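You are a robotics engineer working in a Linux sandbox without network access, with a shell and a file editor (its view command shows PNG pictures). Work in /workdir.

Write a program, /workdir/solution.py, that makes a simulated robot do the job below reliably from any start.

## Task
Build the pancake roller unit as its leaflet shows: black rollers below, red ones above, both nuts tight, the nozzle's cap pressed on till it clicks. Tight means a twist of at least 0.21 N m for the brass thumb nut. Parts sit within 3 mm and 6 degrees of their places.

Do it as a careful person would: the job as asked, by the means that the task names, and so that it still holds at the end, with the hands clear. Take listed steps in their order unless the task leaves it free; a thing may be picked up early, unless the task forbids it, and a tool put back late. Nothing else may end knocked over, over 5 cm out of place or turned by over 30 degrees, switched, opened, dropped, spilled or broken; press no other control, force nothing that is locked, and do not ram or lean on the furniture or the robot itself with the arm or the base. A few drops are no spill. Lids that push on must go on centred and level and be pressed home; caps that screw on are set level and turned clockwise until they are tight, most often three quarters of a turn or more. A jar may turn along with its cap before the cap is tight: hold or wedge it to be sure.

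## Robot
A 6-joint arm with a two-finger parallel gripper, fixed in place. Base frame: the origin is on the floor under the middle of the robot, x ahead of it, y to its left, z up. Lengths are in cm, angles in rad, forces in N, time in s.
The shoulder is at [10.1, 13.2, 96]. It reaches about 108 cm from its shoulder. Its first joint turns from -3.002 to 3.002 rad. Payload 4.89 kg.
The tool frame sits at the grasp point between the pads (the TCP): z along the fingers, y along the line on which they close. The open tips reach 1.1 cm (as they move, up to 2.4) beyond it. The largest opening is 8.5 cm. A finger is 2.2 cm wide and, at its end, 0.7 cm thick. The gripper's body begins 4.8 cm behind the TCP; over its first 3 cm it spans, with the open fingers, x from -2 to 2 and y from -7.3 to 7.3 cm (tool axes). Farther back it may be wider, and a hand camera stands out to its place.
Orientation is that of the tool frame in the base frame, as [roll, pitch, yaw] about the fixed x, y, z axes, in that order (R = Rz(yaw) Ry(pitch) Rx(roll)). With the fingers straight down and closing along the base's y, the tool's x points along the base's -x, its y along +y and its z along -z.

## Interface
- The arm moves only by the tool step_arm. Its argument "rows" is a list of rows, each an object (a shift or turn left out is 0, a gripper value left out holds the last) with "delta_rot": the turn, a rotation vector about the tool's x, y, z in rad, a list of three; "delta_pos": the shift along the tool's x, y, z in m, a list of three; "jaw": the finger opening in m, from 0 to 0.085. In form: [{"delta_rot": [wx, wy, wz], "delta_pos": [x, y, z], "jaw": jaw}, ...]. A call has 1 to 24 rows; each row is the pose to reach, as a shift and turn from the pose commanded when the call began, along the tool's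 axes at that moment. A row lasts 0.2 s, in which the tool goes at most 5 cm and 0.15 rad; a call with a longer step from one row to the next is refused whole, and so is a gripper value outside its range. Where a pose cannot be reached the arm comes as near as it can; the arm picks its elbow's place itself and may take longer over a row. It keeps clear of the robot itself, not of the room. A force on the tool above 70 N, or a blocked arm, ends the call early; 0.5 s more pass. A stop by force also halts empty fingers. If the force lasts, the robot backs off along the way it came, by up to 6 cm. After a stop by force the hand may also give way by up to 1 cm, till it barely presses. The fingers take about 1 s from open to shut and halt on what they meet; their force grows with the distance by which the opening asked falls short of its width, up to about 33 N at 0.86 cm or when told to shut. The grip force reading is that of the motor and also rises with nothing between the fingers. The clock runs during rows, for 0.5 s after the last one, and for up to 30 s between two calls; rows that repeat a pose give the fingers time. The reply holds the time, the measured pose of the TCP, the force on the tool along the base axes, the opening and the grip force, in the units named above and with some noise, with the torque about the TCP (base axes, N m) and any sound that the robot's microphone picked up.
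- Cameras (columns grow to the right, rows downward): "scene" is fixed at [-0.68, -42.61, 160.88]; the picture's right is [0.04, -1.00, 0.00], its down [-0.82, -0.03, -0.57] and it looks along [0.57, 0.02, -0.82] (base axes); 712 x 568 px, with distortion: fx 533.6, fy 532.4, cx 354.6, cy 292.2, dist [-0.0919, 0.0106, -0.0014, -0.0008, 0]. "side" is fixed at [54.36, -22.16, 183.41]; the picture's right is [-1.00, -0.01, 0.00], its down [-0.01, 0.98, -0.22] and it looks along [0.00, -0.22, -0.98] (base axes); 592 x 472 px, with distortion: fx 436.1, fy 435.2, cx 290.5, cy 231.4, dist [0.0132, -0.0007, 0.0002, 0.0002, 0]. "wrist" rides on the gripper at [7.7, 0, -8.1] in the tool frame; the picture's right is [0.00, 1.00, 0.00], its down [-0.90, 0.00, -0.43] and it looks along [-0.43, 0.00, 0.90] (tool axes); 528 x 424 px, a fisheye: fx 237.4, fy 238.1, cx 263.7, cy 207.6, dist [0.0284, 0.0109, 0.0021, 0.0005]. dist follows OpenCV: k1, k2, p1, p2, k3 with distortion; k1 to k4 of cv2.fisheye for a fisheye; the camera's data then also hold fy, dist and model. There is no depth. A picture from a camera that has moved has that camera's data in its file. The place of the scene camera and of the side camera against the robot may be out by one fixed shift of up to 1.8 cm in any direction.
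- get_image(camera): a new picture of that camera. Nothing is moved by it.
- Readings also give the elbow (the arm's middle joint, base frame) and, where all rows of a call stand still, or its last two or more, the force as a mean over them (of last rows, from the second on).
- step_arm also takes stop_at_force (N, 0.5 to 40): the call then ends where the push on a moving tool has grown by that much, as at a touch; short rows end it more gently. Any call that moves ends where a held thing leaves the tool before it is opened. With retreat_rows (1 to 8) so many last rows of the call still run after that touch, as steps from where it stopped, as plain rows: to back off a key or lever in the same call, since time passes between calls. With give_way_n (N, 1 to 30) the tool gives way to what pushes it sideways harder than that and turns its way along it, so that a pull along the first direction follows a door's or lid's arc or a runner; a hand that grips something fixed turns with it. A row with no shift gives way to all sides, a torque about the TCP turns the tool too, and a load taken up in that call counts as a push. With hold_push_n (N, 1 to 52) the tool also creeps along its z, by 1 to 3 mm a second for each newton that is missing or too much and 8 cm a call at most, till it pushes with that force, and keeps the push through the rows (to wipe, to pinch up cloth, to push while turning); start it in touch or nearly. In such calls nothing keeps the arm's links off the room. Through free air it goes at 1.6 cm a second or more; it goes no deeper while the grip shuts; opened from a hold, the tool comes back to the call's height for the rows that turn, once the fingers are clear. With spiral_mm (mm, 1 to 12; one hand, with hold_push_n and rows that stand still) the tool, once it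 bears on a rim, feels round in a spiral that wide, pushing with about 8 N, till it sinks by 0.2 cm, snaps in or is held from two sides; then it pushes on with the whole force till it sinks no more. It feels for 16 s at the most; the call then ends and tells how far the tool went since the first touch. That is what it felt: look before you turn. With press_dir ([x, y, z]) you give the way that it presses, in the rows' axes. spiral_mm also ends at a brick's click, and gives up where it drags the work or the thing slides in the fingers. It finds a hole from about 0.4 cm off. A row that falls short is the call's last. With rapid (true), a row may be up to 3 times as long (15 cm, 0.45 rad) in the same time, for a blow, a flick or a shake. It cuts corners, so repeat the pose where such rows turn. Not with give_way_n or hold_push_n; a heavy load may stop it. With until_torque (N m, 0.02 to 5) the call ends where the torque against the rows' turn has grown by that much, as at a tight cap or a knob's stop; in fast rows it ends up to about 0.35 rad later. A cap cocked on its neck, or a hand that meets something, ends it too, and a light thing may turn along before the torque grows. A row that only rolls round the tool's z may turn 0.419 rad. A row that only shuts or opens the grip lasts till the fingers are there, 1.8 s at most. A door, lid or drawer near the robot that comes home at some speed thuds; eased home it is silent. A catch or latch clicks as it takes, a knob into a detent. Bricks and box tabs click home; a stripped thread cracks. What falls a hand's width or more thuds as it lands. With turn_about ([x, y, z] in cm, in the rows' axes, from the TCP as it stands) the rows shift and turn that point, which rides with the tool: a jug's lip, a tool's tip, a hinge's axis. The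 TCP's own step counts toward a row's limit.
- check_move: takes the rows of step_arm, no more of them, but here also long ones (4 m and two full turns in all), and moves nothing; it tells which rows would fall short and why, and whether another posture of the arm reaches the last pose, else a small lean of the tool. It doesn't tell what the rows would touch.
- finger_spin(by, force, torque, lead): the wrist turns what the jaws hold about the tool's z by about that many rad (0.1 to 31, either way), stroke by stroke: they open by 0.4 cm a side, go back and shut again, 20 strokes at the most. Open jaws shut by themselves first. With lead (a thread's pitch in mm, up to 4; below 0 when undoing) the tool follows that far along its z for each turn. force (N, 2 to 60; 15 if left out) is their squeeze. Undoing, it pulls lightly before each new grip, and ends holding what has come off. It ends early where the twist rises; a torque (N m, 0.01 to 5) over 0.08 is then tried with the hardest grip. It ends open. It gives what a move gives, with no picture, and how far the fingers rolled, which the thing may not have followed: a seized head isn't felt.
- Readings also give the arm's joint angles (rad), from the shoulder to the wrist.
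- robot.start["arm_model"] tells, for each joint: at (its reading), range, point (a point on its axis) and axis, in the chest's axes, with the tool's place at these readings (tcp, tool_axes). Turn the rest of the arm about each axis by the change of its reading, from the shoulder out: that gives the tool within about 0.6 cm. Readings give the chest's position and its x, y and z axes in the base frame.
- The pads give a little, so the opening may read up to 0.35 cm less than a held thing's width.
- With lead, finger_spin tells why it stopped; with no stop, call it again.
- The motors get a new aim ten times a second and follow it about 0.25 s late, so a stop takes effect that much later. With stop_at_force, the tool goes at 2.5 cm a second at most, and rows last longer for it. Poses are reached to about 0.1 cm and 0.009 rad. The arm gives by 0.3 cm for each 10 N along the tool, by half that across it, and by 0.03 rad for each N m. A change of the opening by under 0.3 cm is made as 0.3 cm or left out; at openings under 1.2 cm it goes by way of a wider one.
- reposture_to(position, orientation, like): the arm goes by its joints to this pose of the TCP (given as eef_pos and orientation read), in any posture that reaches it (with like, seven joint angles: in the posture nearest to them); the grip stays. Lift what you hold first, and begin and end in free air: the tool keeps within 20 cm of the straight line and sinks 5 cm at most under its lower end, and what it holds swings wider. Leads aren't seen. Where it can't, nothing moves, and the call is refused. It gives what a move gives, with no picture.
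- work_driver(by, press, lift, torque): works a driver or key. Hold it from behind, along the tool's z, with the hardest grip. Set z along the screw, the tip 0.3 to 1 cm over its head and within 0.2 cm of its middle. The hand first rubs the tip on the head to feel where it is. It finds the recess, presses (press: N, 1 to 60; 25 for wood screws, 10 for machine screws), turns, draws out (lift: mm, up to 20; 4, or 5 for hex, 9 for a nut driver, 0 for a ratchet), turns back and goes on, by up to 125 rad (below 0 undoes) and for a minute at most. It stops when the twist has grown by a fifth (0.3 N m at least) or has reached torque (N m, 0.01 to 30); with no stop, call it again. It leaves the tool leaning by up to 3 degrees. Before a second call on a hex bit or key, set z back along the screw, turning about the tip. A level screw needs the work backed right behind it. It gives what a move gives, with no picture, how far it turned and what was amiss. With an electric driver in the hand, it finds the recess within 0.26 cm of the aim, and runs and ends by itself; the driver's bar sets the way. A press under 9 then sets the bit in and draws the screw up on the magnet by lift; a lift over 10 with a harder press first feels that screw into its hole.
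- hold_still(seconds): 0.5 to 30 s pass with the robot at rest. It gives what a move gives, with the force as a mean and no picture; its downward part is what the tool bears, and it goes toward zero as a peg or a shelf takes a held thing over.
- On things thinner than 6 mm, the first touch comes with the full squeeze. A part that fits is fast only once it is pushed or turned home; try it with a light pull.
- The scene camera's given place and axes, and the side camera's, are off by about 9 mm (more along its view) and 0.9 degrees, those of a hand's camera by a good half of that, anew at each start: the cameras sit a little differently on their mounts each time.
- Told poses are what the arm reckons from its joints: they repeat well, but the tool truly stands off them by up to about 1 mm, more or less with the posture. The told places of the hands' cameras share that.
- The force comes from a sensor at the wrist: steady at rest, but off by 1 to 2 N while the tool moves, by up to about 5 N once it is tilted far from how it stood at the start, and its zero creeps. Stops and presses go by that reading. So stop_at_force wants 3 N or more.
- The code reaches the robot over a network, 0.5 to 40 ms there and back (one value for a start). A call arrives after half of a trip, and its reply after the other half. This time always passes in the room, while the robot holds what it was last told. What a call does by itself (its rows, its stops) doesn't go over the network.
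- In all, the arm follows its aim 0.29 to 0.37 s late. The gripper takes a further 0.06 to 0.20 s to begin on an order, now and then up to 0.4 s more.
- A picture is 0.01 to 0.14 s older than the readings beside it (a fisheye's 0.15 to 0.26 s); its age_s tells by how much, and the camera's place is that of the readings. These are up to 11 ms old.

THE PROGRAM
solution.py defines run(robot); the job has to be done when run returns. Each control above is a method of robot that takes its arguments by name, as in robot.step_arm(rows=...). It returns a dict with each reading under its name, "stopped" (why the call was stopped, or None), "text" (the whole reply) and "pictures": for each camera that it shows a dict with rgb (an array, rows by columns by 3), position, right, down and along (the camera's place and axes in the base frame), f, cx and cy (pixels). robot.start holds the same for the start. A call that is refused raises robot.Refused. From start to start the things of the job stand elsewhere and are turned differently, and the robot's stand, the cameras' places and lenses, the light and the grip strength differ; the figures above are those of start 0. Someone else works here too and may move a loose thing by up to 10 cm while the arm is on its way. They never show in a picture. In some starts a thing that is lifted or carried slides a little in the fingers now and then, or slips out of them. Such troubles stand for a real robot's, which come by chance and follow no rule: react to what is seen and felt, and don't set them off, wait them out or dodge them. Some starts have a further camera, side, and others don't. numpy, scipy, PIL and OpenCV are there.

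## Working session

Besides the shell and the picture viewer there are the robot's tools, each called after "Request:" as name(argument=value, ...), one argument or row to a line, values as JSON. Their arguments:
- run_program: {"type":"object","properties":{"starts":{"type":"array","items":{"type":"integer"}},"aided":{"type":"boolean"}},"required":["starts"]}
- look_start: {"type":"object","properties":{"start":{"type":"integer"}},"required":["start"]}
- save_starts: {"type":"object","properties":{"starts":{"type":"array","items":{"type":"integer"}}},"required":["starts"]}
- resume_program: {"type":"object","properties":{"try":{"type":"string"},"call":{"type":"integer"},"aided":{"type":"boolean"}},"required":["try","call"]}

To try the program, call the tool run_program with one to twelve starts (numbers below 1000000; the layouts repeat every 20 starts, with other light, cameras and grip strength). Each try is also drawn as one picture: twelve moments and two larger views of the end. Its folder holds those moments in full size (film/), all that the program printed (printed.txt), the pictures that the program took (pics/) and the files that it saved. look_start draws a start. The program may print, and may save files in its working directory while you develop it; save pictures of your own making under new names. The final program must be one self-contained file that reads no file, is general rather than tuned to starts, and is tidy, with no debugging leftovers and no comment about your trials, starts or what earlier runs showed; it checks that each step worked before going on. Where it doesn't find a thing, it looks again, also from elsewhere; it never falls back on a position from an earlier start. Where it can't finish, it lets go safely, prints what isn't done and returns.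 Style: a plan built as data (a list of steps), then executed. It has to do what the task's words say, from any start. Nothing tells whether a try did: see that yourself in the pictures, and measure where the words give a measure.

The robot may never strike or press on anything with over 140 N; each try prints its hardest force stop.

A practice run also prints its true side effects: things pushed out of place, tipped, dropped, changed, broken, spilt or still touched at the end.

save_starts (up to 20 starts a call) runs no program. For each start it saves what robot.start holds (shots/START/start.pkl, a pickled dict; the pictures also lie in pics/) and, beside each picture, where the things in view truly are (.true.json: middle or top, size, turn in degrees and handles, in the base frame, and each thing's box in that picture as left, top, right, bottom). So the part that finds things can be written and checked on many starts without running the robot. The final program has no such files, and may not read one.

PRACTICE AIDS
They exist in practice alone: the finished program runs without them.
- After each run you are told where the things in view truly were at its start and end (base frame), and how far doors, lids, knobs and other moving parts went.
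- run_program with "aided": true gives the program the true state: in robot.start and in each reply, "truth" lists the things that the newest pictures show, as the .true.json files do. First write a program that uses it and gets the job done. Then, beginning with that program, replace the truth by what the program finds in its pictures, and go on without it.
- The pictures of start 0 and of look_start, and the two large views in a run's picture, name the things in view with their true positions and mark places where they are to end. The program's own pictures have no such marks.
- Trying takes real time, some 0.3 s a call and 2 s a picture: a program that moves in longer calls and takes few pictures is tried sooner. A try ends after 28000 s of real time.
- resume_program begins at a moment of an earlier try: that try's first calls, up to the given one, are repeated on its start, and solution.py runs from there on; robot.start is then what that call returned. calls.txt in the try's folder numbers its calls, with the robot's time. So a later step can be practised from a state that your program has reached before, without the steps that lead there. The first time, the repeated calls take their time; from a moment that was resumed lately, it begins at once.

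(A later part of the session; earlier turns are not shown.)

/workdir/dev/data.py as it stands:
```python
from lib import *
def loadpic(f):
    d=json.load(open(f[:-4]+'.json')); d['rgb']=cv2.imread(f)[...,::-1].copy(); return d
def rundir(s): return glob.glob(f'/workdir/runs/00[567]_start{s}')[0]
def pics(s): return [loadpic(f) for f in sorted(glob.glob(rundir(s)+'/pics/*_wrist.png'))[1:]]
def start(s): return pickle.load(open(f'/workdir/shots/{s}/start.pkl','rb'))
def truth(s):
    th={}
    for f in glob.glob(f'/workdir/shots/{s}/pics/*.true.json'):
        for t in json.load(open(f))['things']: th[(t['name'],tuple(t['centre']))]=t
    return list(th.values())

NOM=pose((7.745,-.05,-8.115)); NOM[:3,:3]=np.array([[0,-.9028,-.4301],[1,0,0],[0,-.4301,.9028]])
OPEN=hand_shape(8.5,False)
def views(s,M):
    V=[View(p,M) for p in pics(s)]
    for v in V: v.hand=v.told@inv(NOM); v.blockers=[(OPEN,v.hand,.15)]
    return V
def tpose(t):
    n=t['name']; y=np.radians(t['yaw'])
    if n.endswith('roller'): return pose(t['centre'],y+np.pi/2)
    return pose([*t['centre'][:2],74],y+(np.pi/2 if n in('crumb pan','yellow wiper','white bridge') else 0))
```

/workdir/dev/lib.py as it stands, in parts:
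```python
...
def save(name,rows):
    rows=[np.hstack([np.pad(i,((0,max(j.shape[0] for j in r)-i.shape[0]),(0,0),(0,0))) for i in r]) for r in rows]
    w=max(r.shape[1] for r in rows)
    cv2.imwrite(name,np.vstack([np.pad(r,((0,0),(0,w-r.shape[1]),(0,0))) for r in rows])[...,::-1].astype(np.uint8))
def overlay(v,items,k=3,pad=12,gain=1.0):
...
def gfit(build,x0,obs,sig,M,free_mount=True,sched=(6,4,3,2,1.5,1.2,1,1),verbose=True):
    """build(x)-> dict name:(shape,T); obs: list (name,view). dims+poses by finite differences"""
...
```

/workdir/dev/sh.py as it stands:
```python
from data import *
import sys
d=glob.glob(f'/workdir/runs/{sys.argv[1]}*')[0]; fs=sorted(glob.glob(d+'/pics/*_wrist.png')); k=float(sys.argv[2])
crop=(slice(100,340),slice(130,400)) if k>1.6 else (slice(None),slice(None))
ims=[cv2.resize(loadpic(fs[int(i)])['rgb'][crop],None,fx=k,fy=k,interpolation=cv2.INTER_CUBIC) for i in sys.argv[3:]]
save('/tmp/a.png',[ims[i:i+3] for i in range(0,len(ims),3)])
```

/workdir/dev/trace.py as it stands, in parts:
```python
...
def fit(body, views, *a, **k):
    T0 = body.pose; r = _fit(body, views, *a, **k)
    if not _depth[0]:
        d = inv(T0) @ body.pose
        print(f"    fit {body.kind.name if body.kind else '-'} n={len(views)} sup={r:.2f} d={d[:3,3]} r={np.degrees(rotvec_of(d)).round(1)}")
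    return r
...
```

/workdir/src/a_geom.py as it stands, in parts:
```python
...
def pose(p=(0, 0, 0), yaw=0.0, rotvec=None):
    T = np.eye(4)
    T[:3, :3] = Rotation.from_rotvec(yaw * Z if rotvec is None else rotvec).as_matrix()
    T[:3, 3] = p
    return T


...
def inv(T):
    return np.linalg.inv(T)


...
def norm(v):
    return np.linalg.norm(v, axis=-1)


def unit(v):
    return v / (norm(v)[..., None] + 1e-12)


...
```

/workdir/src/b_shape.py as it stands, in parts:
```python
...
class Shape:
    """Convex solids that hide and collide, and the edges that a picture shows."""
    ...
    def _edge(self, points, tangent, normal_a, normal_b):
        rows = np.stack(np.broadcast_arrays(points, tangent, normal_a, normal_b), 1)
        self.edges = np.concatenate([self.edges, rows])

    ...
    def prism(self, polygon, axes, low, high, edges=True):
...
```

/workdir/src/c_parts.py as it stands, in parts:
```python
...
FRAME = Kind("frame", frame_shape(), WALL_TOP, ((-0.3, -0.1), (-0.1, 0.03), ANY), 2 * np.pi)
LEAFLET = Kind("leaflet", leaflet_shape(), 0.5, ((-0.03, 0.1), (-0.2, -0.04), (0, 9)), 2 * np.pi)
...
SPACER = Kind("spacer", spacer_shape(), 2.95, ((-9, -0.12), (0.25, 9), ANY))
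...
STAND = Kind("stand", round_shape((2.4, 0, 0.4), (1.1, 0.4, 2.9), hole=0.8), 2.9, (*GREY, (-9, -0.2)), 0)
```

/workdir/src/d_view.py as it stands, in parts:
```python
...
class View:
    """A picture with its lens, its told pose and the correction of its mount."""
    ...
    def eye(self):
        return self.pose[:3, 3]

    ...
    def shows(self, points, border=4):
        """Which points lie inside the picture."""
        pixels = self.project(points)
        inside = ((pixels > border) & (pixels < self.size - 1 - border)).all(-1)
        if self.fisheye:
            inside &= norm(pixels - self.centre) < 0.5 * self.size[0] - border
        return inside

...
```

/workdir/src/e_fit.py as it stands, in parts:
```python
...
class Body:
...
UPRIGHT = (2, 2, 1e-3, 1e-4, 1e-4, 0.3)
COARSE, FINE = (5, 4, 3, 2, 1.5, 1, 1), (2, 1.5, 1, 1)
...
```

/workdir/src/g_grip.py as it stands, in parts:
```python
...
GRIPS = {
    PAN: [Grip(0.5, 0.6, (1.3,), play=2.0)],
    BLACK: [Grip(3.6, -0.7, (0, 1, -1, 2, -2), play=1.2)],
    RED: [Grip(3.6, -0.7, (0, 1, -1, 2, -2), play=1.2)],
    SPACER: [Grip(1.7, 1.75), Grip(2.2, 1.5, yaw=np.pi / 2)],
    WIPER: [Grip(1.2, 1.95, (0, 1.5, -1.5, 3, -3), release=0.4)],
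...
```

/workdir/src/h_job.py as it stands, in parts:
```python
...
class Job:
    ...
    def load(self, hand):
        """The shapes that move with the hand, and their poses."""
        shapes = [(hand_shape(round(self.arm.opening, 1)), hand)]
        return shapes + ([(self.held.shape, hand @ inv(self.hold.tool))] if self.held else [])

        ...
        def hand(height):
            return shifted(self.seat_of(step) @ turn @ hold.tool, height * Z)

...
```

Request:
run_program(
  starts=[1,2,3,4],
)

```text
start 1: the program crashed; ended at 418 s after 184 calls; force stops 0; side effects: none; picture: runs/014_start1/film.png
truly, at the start (base frame, cm): roller frame middle [53.8, -41.0, 80.6], turned -134.0 degrees; crumb pan middle [65.9, -10.6, 74.9], turned -132.0 degrees; black roller middle [87.4, -22.6, 76.5], turned -136.0 degrees; black roller middle [78.5, -31.1, 76.5], turned -136.0 degrees; red roller middle [74.0, -35.4, 76.5], turned -136.0 degrees; red roller middle [82.9, -26.9, 76.5], turned -136.0 degrees; blue spacer middle [29.0, -47.1, 75.6], turned -1.0 degrees; blue spacer middle [58.5, -57.3, 75.6], turned 62.0 degrees; blue spacer middle [53.4, -59.4, 75.6], turned 21.0 degrees; blue spacer middle [32.7, -44.1, 75.6], turned 79.0 degrees; yellow wiper middle [30.1, -52.7, 75.3], turned -45.0 degrees; keeper bar middle [37.6, -65.0, 74.5], turned -127.0 degrees; keeper bar middle [43.9, -71.4, 74.5], turned 56.0 degrees; white bridge middle [36.2, -58.0, 74.5], turned -47.0 degrees; batter nozzle middle [17.9, -56.6, 76.4], turned 93.0 degrees; brass thumb nut middle [49.1, -27.6, 74.8], turned 33.0 degrees
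truly, at the end (base frame, cm): roller frame middle [53.8, -41.0, 80.6], turned -134.0 degrees; crumb pan middle [53.9, -41.1, 75.9], turned -134.0 degrees; black roller middle [50.6, -44.6, 79.0], turned -134.0 degrees; black roller middle [57.1, -37.5, 79.0], turned -134.0 degrees; red roller middle [74.0, -35.4, 76.5], turned -136.0 degrees; red roller middle [82.9, -26.9, 76.5], turned -136.0 degrees; blue spacer middle [61.7, -41.8, 81.1], turned -134.0 degrees; blue spacer middle [65.0, -58.7, 74.9], turned 62.0 degrees; blue spacer middle [46.1, -40.1, 81.1], turned -134.0 degrees; blue spacer middle [52.8, -33.2, 81.1], turned 46.0 degrees; yellow wiper middle [30.1, -52.7, 75.3], turned -45.0 degrees; keeper bar middle [37.6, -65.0, 74.5], turned -127.0 degrees; keeper bar middle [43.9, -71.4, 74.5], turned 56.0 degrees; white bridge middle [36.2, -58.0, 74.5], turned -47.0 degrees; batter nozzle middle [17.9, -56.6, 76.4], turned 93.0 degrees; brass thumb nut middle [49.1, -27.6, 74.8], turned 33.0 degrees
-0.8]
  lower t=244 #102 left=0.03 F=[0.0, 0.0, 0.7] stop=False
  set_jaw t=247 #103 open=1.69 g=22.8
    fit spacer n=1 sup=0.69 d=[-0.01  0.01 -0.05] r=[-0.   0.6  0. ]
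    fit frame n=1 sup=0.60 d=[-0.03 -0.01  0.01] r=[-0.  0. -0.]
  lower t=260 #108 left=0.01 F=[0.5, -0.4, 0.5] stop=False
  set_jaw t=262 #109 open=2.52 g=0.0
    fit frame n=1 sup=0.63 d=[ 0.02 -0.    0.01] r=[-0.   0.  -0.1]
    fit spacer n=1 sup=0.77 d=[ 0.05 -0.02 -0.16] r=[-0.1  0.  -0.5]
STEP 5 spacer #111 t=264
  plan_hold t=264 #111 pitch=-0.30 off=0.7 open=3.1 seat=True
    fit spacer n=1 sup=0.75 d=[ 0.04 -0.07 -0.  ] r=[ 0. -0. -1.]
  lower t=276 #116 left=-0.02 F=[-0.2, 0.3, -0.1] stop=False
  set_jaw t=279 #117 open=1.73 g=22.9
    fit spacer n=1 sup=0.53 d=[-0.06  0.   -0.06] r=[-0.   0.3 -0. ]
    fit frame n=1 sup=0.70 d=[-0.04  0.03 -0.01] r=[0.  0.  0.1]
  lower t=292 #122 left=0.03 F=[-0.3, -0.5, 0.0] stop=False
  set_jaw t=294 #123 open=2.52 g=0.0
    fit frame n=1 sup=0.69 d=[ 0.02 -0.01 -0.01] r=[-0.   0.   0.1]
    fit spacer n=1 sup=0.76 d=[-0.05 -0.05 -0.01] r=[-0.1 -0.1 -0.6]
STEP 6 spacer #125 t=296
  plan_hold t=296 #125 pitch=0.00 off=0.0 open=3.1 seat=True
    fit spacer n=1 sup=0.00 d=[-0.  0.  0.] r=[ 0.  0. -0.]
    find spacer [(1.43, [42.7, -52.8])]
the arm was stopped: None
    find spacer [(1.89, [64.8, -58.2])]
the arm was stopped: None
    find spacer [(1.61, [31.4, -51.4])]
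the arm was stopped: None
    find spacer [(1.61, [30.4, -52.4])]
the arm was stopped: None
    find spacer [(1.87, [64.7, -58.1])]
the arm was stopped: None
    find spacer [(1.88, [64.7, -58.1])]
the arm was stopped: None
Traceback (most recent call last):
  File "solution.py", line 1275, in run
    _run(robot)
    ~~~~^^^^^^^
  File "solution.py", line 1209, in run
    job.build(step)
    ~~~~~~~~~^^^^^^
  File "solution.py", line 1259, in _b
    return _build(self, step, *a, **k)
  File "solution.py", line 1164, in build
    self.insert(step)
    ~~~~~~~~~~~^^^^^^
  File "solution.py", line 1097, in insert
    self.sight_held()
    ~~~~~~~~~~~~~~~^^
  File "solution.py", line 1072, in sight_held
    part.pose = self.arm.pose @ inv(self.hold.tool)
    ^^^^^^^^^
AttributeError: 'NoneType' object has no attribute 'pose' and no __dict__ for setting new attributes

start 2: the program crashed; ended at 311 s after 140 calls; force stops 0; side effects: ru spacer0 is still touched; picture: runs/014_start2/film.png
truly, at the start (base frame, cm): roller frame middle [68.2, -41.4, 80.6], turned -135.0 degrees; crumb pan middle [77.3, -14.0, 74.9], turned -138.0 degrees; black roller middle [95.5, -18.8, 76.5], turned -116.0 degrees; black roller middle [90.0, -29.9, 76.5], turned -116.0 degrees; red roller middle [87.3, -35.5, 76.5], turned -116.0 degrees; red roller middle [92.8, -24.3, 76.5], turned -116.0 degrees; blue spacer middle [51.2, -43.3, 75.6], turned 6.0 degrees; blue spacer middle [44.4, -46.0, 75.6], turned 151.0 degrees; blue spacer middle [38.3, -48.2, 75.6], turned -116.0 degrees; blue spacer middle [45.8, -61.4, 75.6], turned 72.0 degrees; yellow wiper middle [51.5, -54.1, 75.3], turned -75.0 degrees; keeper bar middle [54.0, -64.1, 74.5], turned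 -135.0 degrees; keeper bar middle [60.9, -71.6, 74.5], turned 68.0 degrees; white bridge middle [38.0, -62.8, 74.5], turned 30.0 degrees; batter nozzle middle [77.0, -57.4, 76.4], turned -112.0 degrees; brass thumb nut middle [81.1, -48.6, 74.8], turned 76.0 degrees
truly, at the end (base frame, cm): roller frame middle [68.3, -41.3, 80.6], turned -135.0 degrees; crumb pan middle [68.3, -41.4, 75.9], turned -135.0 degrees; black roller middle [64.9, -44.8, 79.0], turned -135.0 degrees; black roller middle [71.6, -37.8, 79.0], turned -135.0 degrees; red roller middle [87.3, -35.5, 76.5], turned -116.0 degrees; red roller middle [92.8, -24.3, 76.5], turned -116.0 degrees; blue spacer middle [60.6, -40.2, 86.2], turned -135.0 degrees; blue spacer middle [76.0, -42.3, 81.1], turned -135.0 degrees; blue spacer middle [67.3, -33.6, 81.1], turned 45.0 degrees; blue spacer middle [45.8, -61.4, 75.6], turned 72.0 degrees; yellow wiper middle [51.5, -54.1, 75.3], turned -75.0 degrees; keeper bar middle [54.0, -64.1, 74.5], turned -135.0 degrees; keeper bar middle [60.9, -71.6, 74.5], turned 68.0 degrees; white bridge middle [38.0, -62.8, 74.5], turned 30.0 degrees; batter nozzle middle [77.0, -57.4, 76.4], turned -112.0 degrees; brass thumb nut middle [81.1, -48.6, 74.8], turned 76.0 degrees
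lse
  set_jaw t=252 #101 open=1.68 g=32.7
    fit spacer n=1 sup=0.57 d=[ 0.11  0.03 -0.05] r=[-0.  2.  0.]
    fit frame n=1 sup=0.78 d=[-0.04 -0.04  0.01] r=[-0. -0.  0.]
  lower t=262 #106 left=1.87 F=[-0.5, -0.7, -0.3] stop=True
    fit spacer n=1 sup=0.63 d=[-0.02 -0.02 -0.02] r=[ 0.1 -0.5  0. ]
    fit frame n=1 sup=0.80 d=[-0.02  0.07  0.06] r=[-0.   0.  -0.1]
  lower t=266 #110 left=4.14 F=[-0.2, 0.1, -1.1] stop=True
    fit spacer n=1 sup=0.57 d=[-0.02  0.   -0.02] r=[-0.   0.4 -0. ]
    fit frame n=1 sup=0.78 d=[ 0.05 -0.06 -0.03] r=[-0. -0. -0.]
  lower t=272 #114 left=0.19 F=[-0.2, -0.1, 0.7] stop=True
  set_jaw t=274 #115 open=2.48 g=0.1
    fit frame n=1 sup=0.78 d=[-0.01  0.01 -0.04] r=[-0.  -0.   0.1]
    fit spacer n=1 sup=0.67 d=[-0.02  0.    0.  ] r=[ 0.4  0.1 -0.3]
STEP 5 spacer #117 t=276
  plan_hold t=276 #117 pitch=0.00 off=0.0 open=3.1 seat=True
    fit spacer n=1 sup=0.83 d=[ 0.05 -0.   -0.  ] r=[-0.  -0.   1.1]
  lower t=284 #121 left=-0.05 F=[0.3, -0.6, -0.2] stop=False
  set_jaw t=287 #122 open=1.68 g=32.4
    fit spacer n=1 sup=0.57 d=[-0.06 -0.01 -0.07] r=[ 0.   1.1 -0. ]
    fit frame n=1 sup=0.77 d=[0.02 0.04 0.03] r=[ 0.   0.  -0.1]
  lower t=298 #127 left=3.83 F=[-0.4, -0.1, 0.7] stop=True
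    fit spacer n=1 sup=0.54 d=[-0.02 -0.   -0.01] r=[ 0.  -0.1  0. ]
    fit frame n=1 sup=0.74 d=[0.01 0.   0.05] r=[0. 0. 0.]
  lower t=302 #131 left=3.84 F=[-1.5, -0.4, 1.0] stop=True
    fit spacer n=1 sup=0.61 d=[-0.   -0.01 -0.01] r=[ 0.  -0.1 -0. ]
    fit frame n=1 sup=0.71 d=[ 0.03 -0.01 -0.01] r=[0.  0.  0.1]
  lower t=306 #135 left=3.95 F=[-1.0, -0.1, 0.4] stop=True
    fit spacer n=1 sup=0.65 d=[ 0.01  0.   -0.  ] r=[0. 0. 0.]
    fit frame n=1 sup=0.73 d=[-0.03 -0.   -0.02] r=[ 0.   0.  -0.1]
  lower t=310 #139 left=3.92 F=[0.1, -0.8, 0.1] stop=True
Traceback (most recent call last):
  File "solution.py", line 1275, in run
    _run(robot)
    ~~~~^^^^^^^
  File "solution.py", line 1209, in run
    job.build(step)
    ~~~~~~~~~^^^^^^
  File "solution.py", line 1259, in _b
    return _build(self, step, *a, **k)
  File "solution.py", line 1164, in build
    self.insert(step)
    ~~~~~~~~~~~^^^^^^
  File "solution.py", line 1103, in insert
    raise Trouble("it does not go in")
<run_path>.Trouble: it does not go in

start 3: the program crashed; ended at 406 s after 189 calls; force stops 0; side effects: ru spacer0 is still touched; picture: runs/014_start3/film.png
truly, at the start (base frame, cm): roller frame middle [66.7, -44.0, 80.6], turned -43.0 degrees; crumb pan middle [67.0, -17.4, 74.9], turned -148.0 degrees; black roller middle [91.9, -21.7, 76.5], turned -136.0 degrees; black roller middle [82.9, -30.3, 76.5], turned -136.0 degrees; red roller middle [78.5, -34.6, 76.5], turned -136.0 degrees; red roller middle [87.4, -26.0, 76.5], turned -136.0 degrees; blue spacer middle [32.0, -59.3, 75.6], turned -49.0 degrees; blue spacer middle [36.0, -70.2, 75.6], turned -133.0 degrees; blue spacer middle [48.4, -53.5, 75.6], turned 154.0 degrees; blue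 spacer middle [43.4, -54.9, 75.6], turned 105.0 degrees; yellow wiper middle [48.4, -40.8, 75.3], turned -45.0 degrees; keeper bar middle [39.4, -60.5, 74.5], turned 133.0 degrees; keeper bar middle [56.0, -62.9, 74.5], turned 44.0 degrees; white bridge middle [62.8, -80.8, 74.5], turned -62.0 degrees; batter nozzle middle [22.5, -52.1, 76.4], turned 73.0 degrees; brass thumb nut middle [51.4, -26.3, 74.8], turned 35.0 degrees
truly, at the end (base frame, cm): roller frame middle [66.7, -44.0, 80.6], turned -43.0 degrees; crumb pan middle [66.8, -44.0, 75.9], turned 137.0 degrees; black roller middle [70.1, -47.5, 79.0], turned 137.0 degrees; black roller middle [63.1, -40.9, 79.0], turned 137.0 degrees; red roller middle [78.5, -34.6, 76.5], turned -136.0 degrees; red roller middle [87.4, -26.0, 76.5], turned -136.0 degrees; blue spacer middle [74.3, -42.7, 85.7], turned -18.0 degrees; blue spacer middle [65.9, -51.9, 81.2], turned -43.0 degrees; blue spacer middle [67.3, -36.2, 81.1], turned 137.0 degrees; blue spacer middle [58.9, -45.3, 81.1], turned 137.0 degrees; yellow wiper middle [48.4, -40.8, 75.3], turned -45.0 degrees; keeper bar middle [39.4, -60.5, 74.5], turned 133.0 degrees; keeper bar middle [56.0, -62.9, 74.5], turned 44.0 degrees; white bridge middle [62.8, -80.8, 74.5], turned -62.0 degrees; batter nozzle middle [22.5, -52.1, 76.4], turned 73.0 degrees; brass thumb nut middle [51.4, -26.3, 74.8], turned 35.0 degrees
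322 #142 pitch=0.00 off=0.0 open=3.1 seat=True
    fit spacer n=1 sup=0.97 d=[ 0.04  0.02 -0.  ] r=[-0.  -0.  -2.5]
  lower t=333 #146 left=0.01 F=[0.9, -0.2, -0.2] stop=False
  set_jaw t=335 #147 open=1.72 g=19.4
    fit spacer n=1 sup=0.59 d=[-0.14  0.04 -0.04] r=[-0.   0.8  0.1]
    fit frame n=1 sup=0.81 d=[0.01 0.04 0.01] r=[ 0.  -0.   0.1]
  lower t=347 #152 left=0.14 F=[-0.1, -0.3, 2.1] stop=False
  set_jaw t=350 #153 open=2.52 g=0.1
    fit frame n=1 sup=0.78 d=[-0.03  0.04 -0.01] r=[-0.  0.  0.]
    fit spacer n=1 sup=0.71 d=[-0.04  0.08 -0.08] r=[-0.3  0.1 -0. ]
STEP 6 spacer #155 t=351
  plan_hold t=351 #155 pitch=0.00 off=0.0 open=3.1 seat=True
    fit spacer n=1 sup=0.02 d=[-0.14 -0.11  0.  ] r=[-0.   0.  -2.3]
    find spacer [(2.52, [33.2, -66.0])]
it was not where it had been seen
  plan_hold t=371 #166 pitch=0.00 off=0.0 open=3.1 seat=True
    fit spacer n=1 sup=0.56 d=[ 0.2   0.02 -0.  ] r=[-0.   0.  -3.1]
  lower t=381 #170 left=0.03 F=[0.4, -0.2, 0.9] stop=False
  set_jaw t=383 #171 open=1.72 g=18.7
    fit spacer n=1 sup=0.58 d=[-0.05  0.04 -0.06] r=[-0.  -0.2  0.1]
    fit frame n=1 sup=0.71 d=[ 0.02 -0.05 -0.02] r=[-0.   0.  -0.2]
  lower t=393 #176 left=4.37 F=[0.1, -0.8, 0.9] stop=True
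    fit spacer n=1 sup=0.65 d=[ 0.01  0.   -0.05] r=[-0.1  0.3 -0. ]
    fit frame n=1 sup=0.75 d=[ 0.01 -0.01  0.01] r=[-0. -0. -0.]
  lower t=397 #180 left=3.71 F=[0.3, -0.8, 1.0] stop=True
    fit spacer n=1 sup=0.61 d=[ 0.    0.02 -0.06] r=[-0.   0.9  0. ]
    fit frame n=1 sup=0.74 d=[-0.01 -0.03  0.01] r=[ 0.   0.  -0.1]
  lower t=401 #184 left=3.68 F=[0.3, -0.1, 1.2] stop=True
    fit spacer n=1 sup=0.61 d=[-0.08 -0.01  0.  ] r=[-0.  -0.1 -0. ]
    fit frame n=1 sup=0.75 d=[ 0.01  0.03 -0.01] r=[-0.   0.   0.1]
  lower t=405 #188 left=3.69 F=[0.6, -1.1, 1.5] stop=True
Traceback (most recent call last):
  File "solution.py", line 1275, in run
    _run(robot)
    ~~~~^^^^^^^
  File "solution.py", line 1209, in run
    job.build(step)
    ~~~~~~~~~^^^^^^
  File "solution.py", line 1259, in _b
    return _build(self, step, *a, **k)
  File "solution.py", line 1164, in build
    self.insert(step)
    ~~~~~~~~~~~^^^^^^
  File "solution.py", line 1103, in insert
    raise Trouble("it does not go in")
<run_path>.Trouble: it does not go in

start 4: the program crashed; ended at 238 s after 106 calls; force stops 0; side effects: ru spacer0 is still touched; picture: runs/014_start4/film.png
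truly, at the start (base frame, cm): roller frame middle [68.8, -39.9, 80.6], turned -136.0 degrees; crumb pan middle [78.0, -14.7, 74.9], turned 39.0 degrees; black roller middle [96.6, -18.8, 76.5], turned -133.0 degrees; black roller middle [88.2, -27.9, 76.5], turned -133.0 degrees; red roller middle [84.0, -32.5, 76.5], turned -133.0 degrees; red roller middle [92.4, -23.4, 76.5], turned -133.0 degrees; blue spacer middle [39.8, -54.3, 75.6], turned -165.0 degrees; blue spacer middle [44.0, -63.9, 75.6], turned 53.0 degrees; blue spacer middle [50.2, -61.1, 75.6], turned -8.0 degrees; blue spacer middle [45.0, -71.1, 75.6], turned 78.0 degrees; yellow wiper middle [40.4, -40.9, 75.3], turned -44.0 degrees; keeper bar middle [55.0, -62.3, 74.5], turned -132.0 degrees; keeper bar middle [58.5, -78.6, 74.5], turned 132.0 degrees; white bridge middle [51.0, -52.2, 74.5], turned -38.0 degrees; batter nozzle middle [44.9, -46.5, 76.4], turned 98.0 degrees; brass thumb nut middle [61.0, -23.8, 74.8], turned -61.0 degrees
truly, at the end (base frame, cm): roller frame middle [68.8, -39.9, 80.6], turned -136.0 degrees; crumb pan middle [68.9, -39.9, 75.9], turned 44.0 degrees; black roller middle [65.3, -43.1, 79.0], turned -136.0 degrees; black roller middle [72.4, -36.6, 79.0], turned -136.0 degrees; red roller middle [84.0, -32.5, 76.5], turned -133.0 degrees; red roller middle [92.4, -23.4, 76.5], turned -133.0 degrees; blue spacer middle [67.8, -32.5, 86.3], turned -136.0 degrees; blue spacer middle [44.0, -63.9, 75.6], turned 53.0 degrees; blue spacer middle [50.2, -61.1, 75.6], turned -8.0 degrees; blue spacer middle [45.0, -71.1, 75.6], turned 78.0 degrees; yellow wiper middle [40.4, -40.9, 75.3], turned -44.0 degrees; keeper bar middle [55.0, -62.3, 74.5], turned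 -132.0 degrees; keeper bar middle [58.5, -78.6, 74.5], turned 132.0 degrees; white bridge middle [51.0, -52.2, 74.5], turned -38.0 degrees; batter nozzle middle [44.9, -46.5, 76.4], turned 98.0 degrees; brass thumb nut middle [61.0, -23.8, 74.8], turned -61.0 degrees
e
  set_jaw t=178 #68 open=4.47 g=0.1
    fit frame n=1 sup=0.85 d=[-0.03  0.01  0.02] r=[ 0.  0. -0.]
    fit black roller n=1 sup=0.78 d=[ 0.02 -0.06 -0.11] r=[0.  0.2 0.1]
STEP 2 black roller #70 t=179
  plan_hold t=179 #70 pitch=-0.15 off=0.3 open=4.8 seat=True
    fit black roller n=1 sup=0.65 d=[-0.15 -0.06  0.  ] r=[ 0.  -0.  -0.3]
  lower t=187 #74 left=0.16 F=[-0.5, 0.7, 0.3] stop=False
  set_jaw t=189 #75 open=3.57 g=34.4
    fit black roller n=1 sup=0.72 d=[ 0.    0.01 -0.06] r=[-0.  -0.8  0.1]
    fit frame n=1 sup=0.82 d=[-0.03  0.02  0.02] r=[ 0. -0. -0.]
  lower t=202 #80 left=0.06 F=[-0.5, 0.5, -0.2] stop=False
  set_jaw t=204 #81 open=4.41 g=0.1
    fit frame n=1 sup=0.85 d=[-0.01 -0.01 -0.02] r=[0. 0. 0.]
    fit black roller n=1 sup=0.74 d=[ 0.02 -0.06 -0.18] r=[-0.  -0.8 -0.1]
STEP 3 spacer #83 t=205
  plan_hold t=205 #83 pitch=0.00 off=0.0 open=3.1 seat=True
    fit spacer n=1 sup=0.80 d=[ 0.06  0.01 -0.  ] r=[-0.  -0.   0.2]
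  lower t=213 #87 left=-0.11 F=[-0.4, 0.4, 0.2] stop=False
  set_jaw t=216 #88 open=1.68 g=32.5
    fit spacer n=1 sup=0.54 d=[-0.08 -0.   -0.09] r=[-0.   0.7  0. ]
    fit frame n=1 sup=0.83 d=[ 0.03 -0.    0.04] r=[0. 0. 0.]
  lower t=226 #93 left=1.47 F=[1.1, 0.8, -0.9] stop=True
    fit spacer n=1 sup=0.59 d=[-0.05 -0.   -0.08] r=[-0.   0.1 -0. ]
    fit frame n=1 sup=0.82 d=[-0.01  0.01 -0.01] r=[0. 0. 0.]
  lower t=230 #97 left=3.91 F=[0.2, 0.4, 0.2] stop=True
    fit spacer n=1 sup=0.68 d=[-0.06 -0.01 -0.09] r=[ 0.  -0.4 -0. ]
    fit frame n=1 sup=0.82 d=[-0.   -0.03  0.01] r=[0. 0. 0.]
  lower t=233 #101 left=3.96 F=[0.7, 0.7, 0.2] stop=True
    fit spacer n=1 sup=0.66 d=[-0.04  0.   -0.07] r=[-0.  -0.4 -0. ]
    fit frame n=1 sup=0.82 d=[-0.03  0.01 -0.03] r=[ 0.  0. -0.]
  lower t=237 #105 left=3.85 F=[0.1, 0.4, -0.5] stop=True
Traceback (most recent call last):
  File "solution.py", line 1275, in run
    _run(robot)
    ~~~~^^^^^^^
  File "solution.py", line 1209, in run
    job.build(step)
    ~~~~~~~~~^^^^^^
  File "solution.py", line 1259, in _b
    return _build(self, step, *a, **k)
  File "solution.py", line 1164, in build
    self.insert(step)
    ~~~~~~~~~~~^^^^^^
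  File "solution.py", line 1103, in insert
    raise Trouble("it does not go in")
<run_path>.Trouble: it does not go in
```

```bash
cd /workdir/dev && ls ../runs/014_start4/pics/*wrist.png | wc -l && python3 sh.py 014_start4 2 -5 -4 -3 -1 && cp /tmp/a.png /tmp/b.png && python3 sh.py 014_start3 2 -5 -4 -3 -1
```

```text
34
```

View /tmp/b.png

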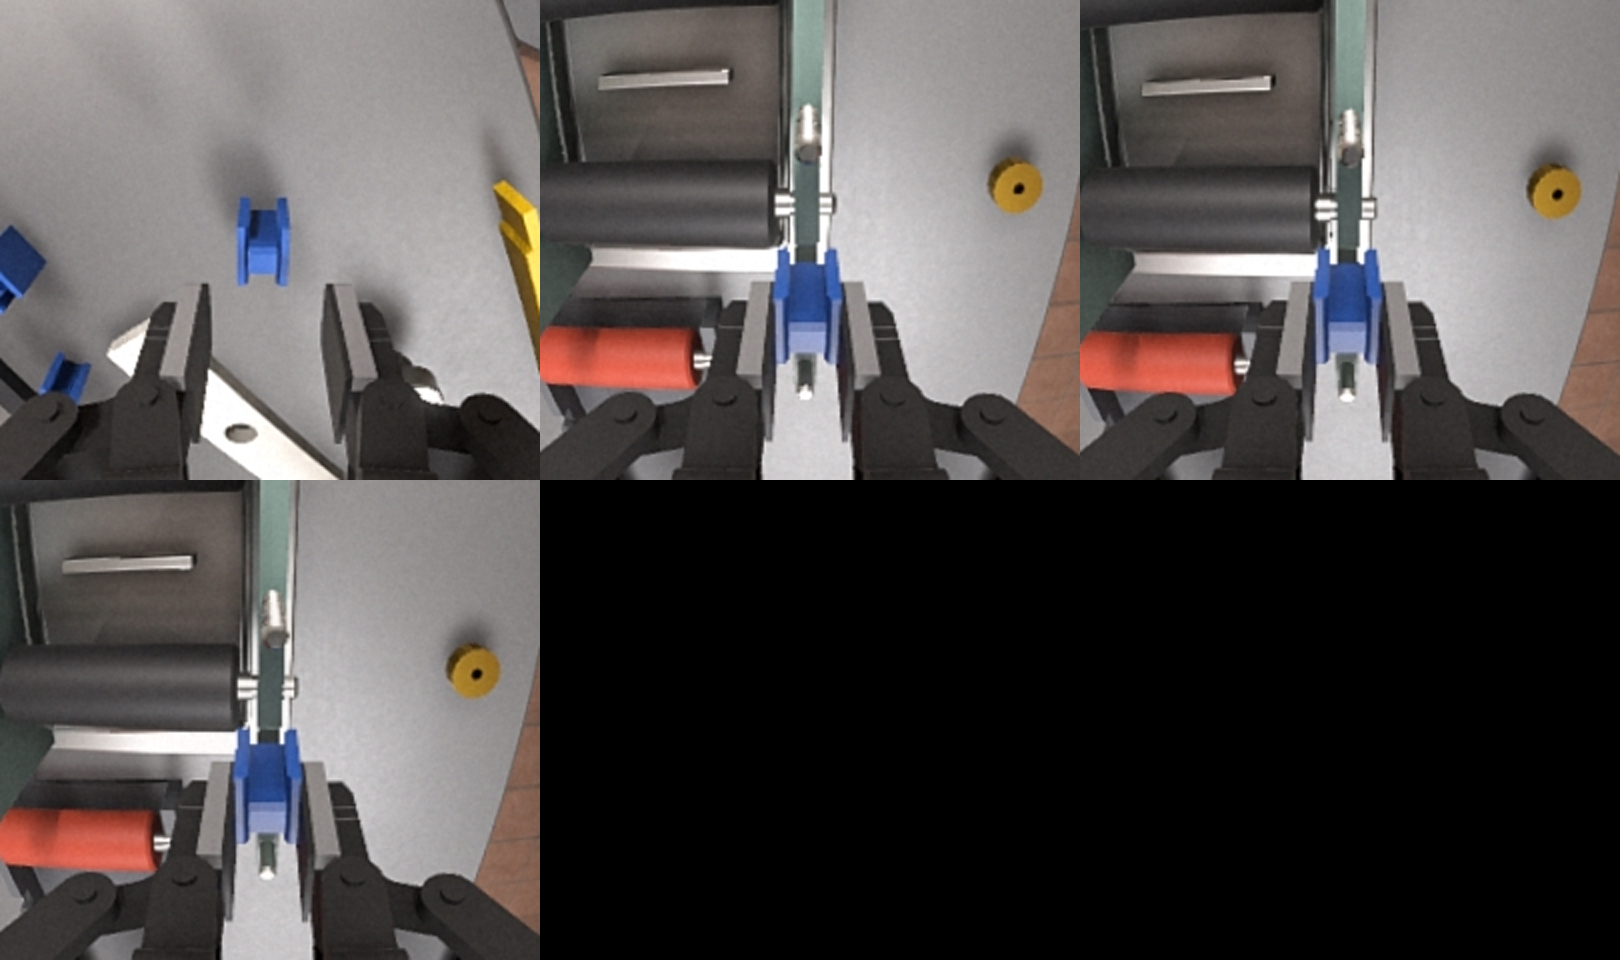

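View /tmp/a.png

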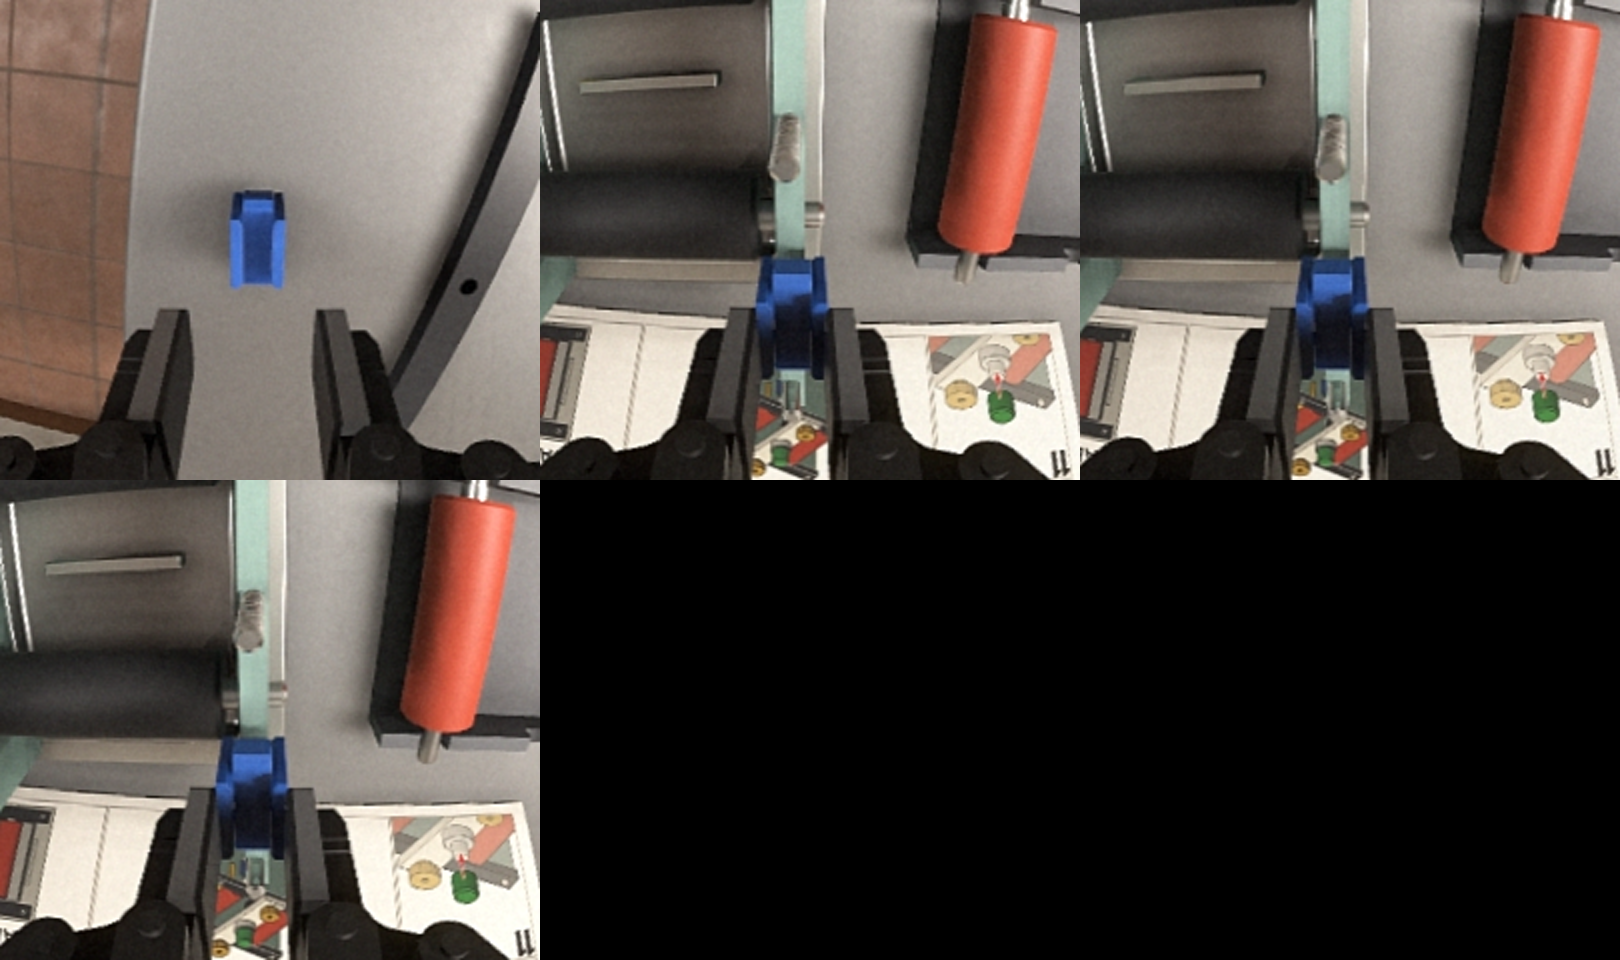

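```bash
cd /workdir/dev && cat > z1.py <<'E'
from data import *
import sys
def crop(run,i,cx,cy,r=42,k=6):
    d=glob.glob(f'/workdir/runs/{run}*')[0]; fs=sorted(glob.glob(d+'/pics/*_wrist.png'))
    im=loadpic(fs[i])['rgb'][cy-r:cy+r,cx-r*3//4:cx+r*3//4].astype(np.float32)
    im=255*(im/255)**0.7
    return cv2.resize(im,None,fx=k,fy=k,interpolation=cv2.INTER_CUBIC).clip(0,255)
save('/tmp/a.png',[[crop('014_start4',-5,262,220),crop('014_start4',-4,264,255),crop('014_start3',-5,259,220),crop('014_start3',-4,257,258)],
 [crop('014_start3',-12,262,220),crop('014_start3',-11,257,258),crop('014_start2',-5,262,220),crop('014_start2',-4,262,255)]])
E
python3 z1.py; grep -n "STEP 6" -A8 ../runs/014_start1/printed.txt | head -30; ls ../runs/014_start3/pics | tail -30 | tr '\n' ' '
```

```text
90:STEP 6 spacer #125 t=296
91-  plan_hold t=296 #125 pitch=0.00 off=0.0 open=3.1 seat=True
92-    fit spacer n=1 sup=0.00 d=[-0.  0.  0.] r=[ 0.  0. -0.]
93-    find spacer [(1.43, [42.7, -52.8])]
94-the arm was stopped: None
95-    find spacer [(1.89, [64.8, -58.2])]
96-the arm was stopped: None
97-    find spacer [(1.61, [31.4, -51.4])]
98-the arm was stopped: None
167_wrist.json 167_wrist.png 169_wrist.json 169_wrist.png 171_wrist.json 171_wrist.png 178_wrist.json 178_wrist.png 183_wrist.json 183_wrist.png 187_wrist.json 187_wrist.png 189_wrist.json 189_wrist.png 191_wrist.json 191_wrist.png 193_wrist.json 193_wrist.png 195_wrist.json 195_wrist.png 198_wrist.json 198_wrist.png 204_wrist.json 204_wrist.png 208_wrist.json 208_wrist.png 213_wrist.json 213_wrist.png 217_wrist.json 217_wrist.png 
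```

View /tmp/a.png

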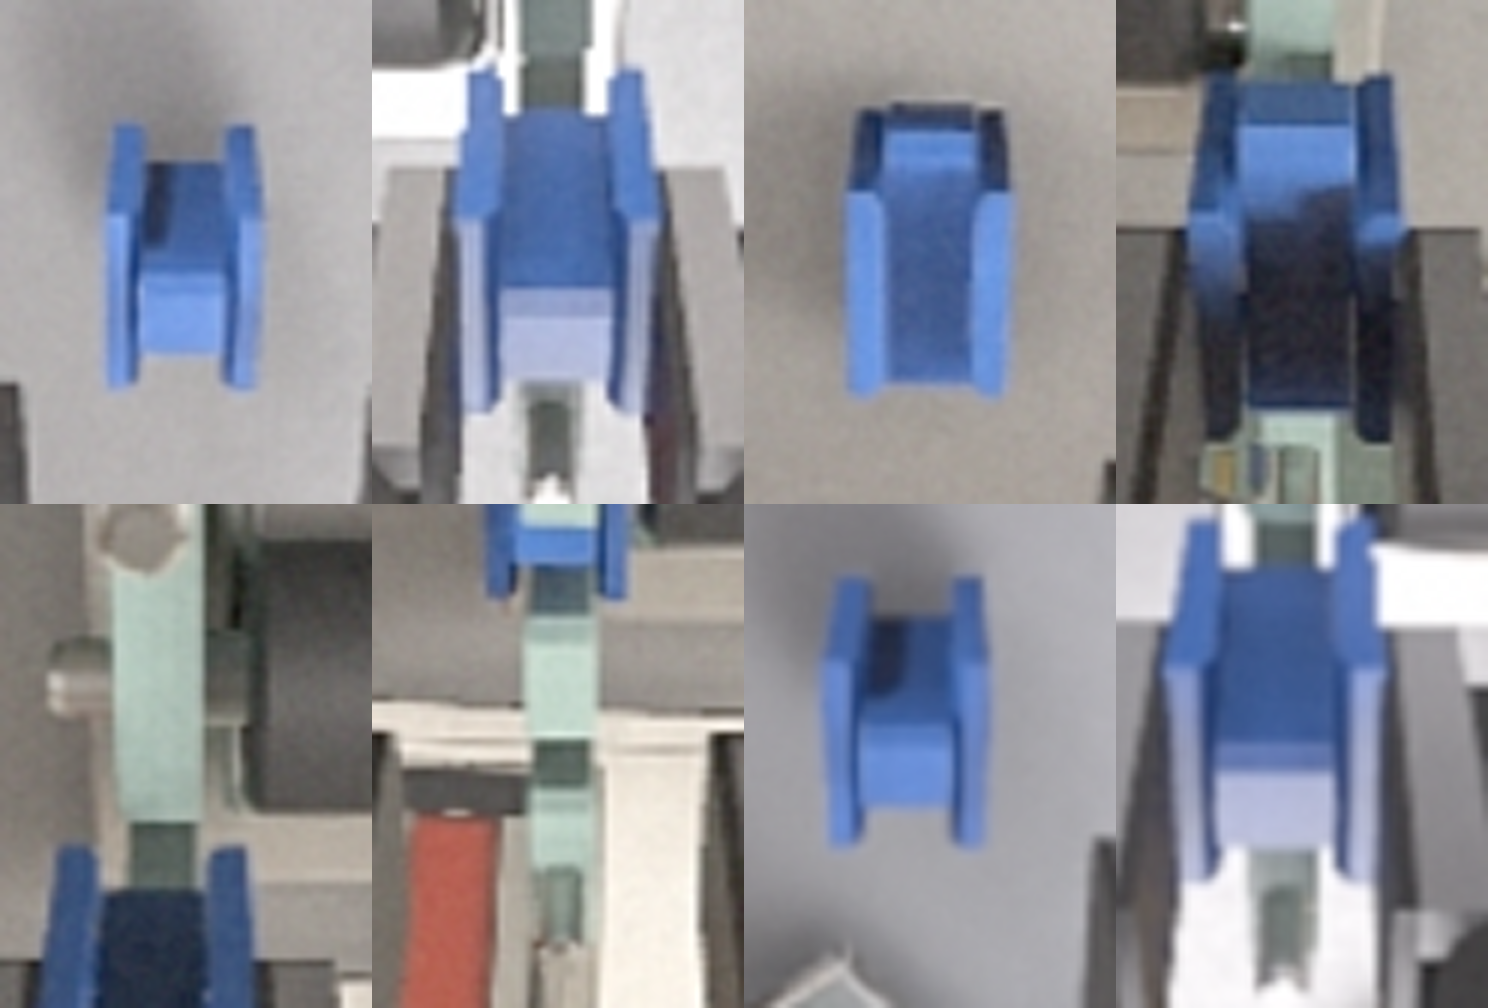

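```bash
cd /workdir/dev && cat >> data.py <<'E'
KN={k.name:k for k in (FRAME,LEAFLET,STAND,*GRIPS)}
def runpics(run):
    """yields (call, View with .hand, state before that call)"""
    d=glob.glob(f'/workdir/runs/{run}*')[0]
    calls=[int(l.split()[0]) for l in open(d+'/calls.txt') if 'get_image' in l]
    fs=sorted(glob.glob(d+'/pics/*_wrist.png'))[1:]
    S=sorted((pickle.load(open(f,'rb')) for f in glob.glob(d+'/state*.pkl')),key=lambda s:s['n'])
    for c,f in zip(calls[::-1],fs[::-1]):
        s=([x for x in S if x['n']<c] or S[:1])[-1]
        v=View(loadpic(f),s['mount'].copy()); v.hand=v.told@inv(NOM); v.file=f
        yield c,v,s
E
cat > s1.py <<'E'
from data import *
np.set_printoptions(suppress=True,precision=3,linewidth=200)
def sp(a,b,cx,cz,L,W,z0,fy,fz,H):
    s=Shape(0.15)
    core=[(-a+cx,0),(a-cx,0),(a,cz),(a,H-cz),(a-cx,H),(cx-a,H),(-a,H-cz),(-a,cz)]
    def full(poly,axes,lo,hi):
        u,v,w=axes; P=np.array(poly)@np.array([u,v]); sides=unit(np.roll(P,-1,0)-P); N=np.cross(sides,np.cross(u,v))
        s.prism(poly,axes,lo,hi,False)
        for i,p in enumerate(P):
            q=P[(i+1)%len(P)]
            n=1 if norm(q-p)<.45 else (4 if norm(q-p)<1 else 10)
            for e,f in ((lo,-w),(hi,w)): s._edge(p+e*w+(np.arange(n)[:,None]+1)/(n+1)*(q-p),unit(q-p),N[i],f)
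            s._edge(p+(lo+(np.arange(7)[:,None]+1)/8*(hi-lo))*w,w,N[i],N[i-1])
    full(core,(X,Z,Y),-b,b)
    for side in (Y,-Y): full([(b+fy,z0),(W,z0),(W,H-z0),(b+fy,H-z0),(b,H-z0-fz),(b,z0+fz)],(side,Z,X),-L,L)
    return s
obs=[];T0=[]
for run in ('014_start1','014_start2','014_start3','014_start4','009','010'):
    for c,v,s in runpics(run):
        if c<s['n']: continue
        for n,T in s['loose']:
            if n=='spacer' and norm(T[:3,3]-v.eye)<19 and v.hand[2,3]>79 and v.shows(T[None,:3,3],40)[0]:
                b=Body(SPACER.shape,T)
                if fit(b,[v],UPRIGHT,(3,)+FINE)>.68: obs.append((len(T0),v)); T0.append(b.pose)
print(len(obs))
T0+= []
for c,v,s in runpics('014_start3'):
    if v.file.endswith('195_wrist.png') or v.file.endswith('198_wrist.png'): print(c,v.file,v.hand[:3,3])
x0=[.5,.5,.14,.3,1.1,.85,.3,.14,.3,3.2]
def build(x):
    sh=sp(*x[:10]); return {i:(sh,T@pose((x[10+3*i],x[11+3*i],0),x[12+3*i])) for i,T in enumerate(T0)}
x=gfit(build,x0+[0]*3*len(T0),obs,[.1]*9+[.001]+[1,1,.2]*len(T0),np.eye(4),False,(1.5,1.2,1,1,1,.8,.8))
print(x[:10]); print(x[10:].reshape(-1,3)[:,0])
B=build(x); ims=[overlay(v,[B[i]],7,6) for i,v in obs[:12]]
save('/tmp/a.png',[ims[:6],ims[6:]])
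E
python3 s1.py
```

```text
16
168 /workdir/runs/014_start3/pics/198_wrist.png [ 33.178 -66.02   82.154]
166 /workdir/runs/014_start3/pics/195_wrist.png [ 32.151 -83.505  99.053]
[(0, 0.23), (1, 0.19), (2, 0.27), (3, 0.28), (4, 0.17), (5, 0.15), (6, 0.23), (7, 0.31), (8, 0.24), (9, 0.34), (10, 0.18), (11, 0.29), (12, 0.19), (13, 0.21), (14, 0.32), (15, 0.18)]
mount [0. 0. 0.] [0. 0. 0.]
[0.505 0.464 0.138 0.211 1.085 0.838 0.383 0.13  0.236 3.2  ]
[-0.03   0.015  0.007 -0.022  0.012 -0.003  0.008  0.046 -0.011  0.014  0.001  0.001  0.001 -0.01   0.005  0.026]
```

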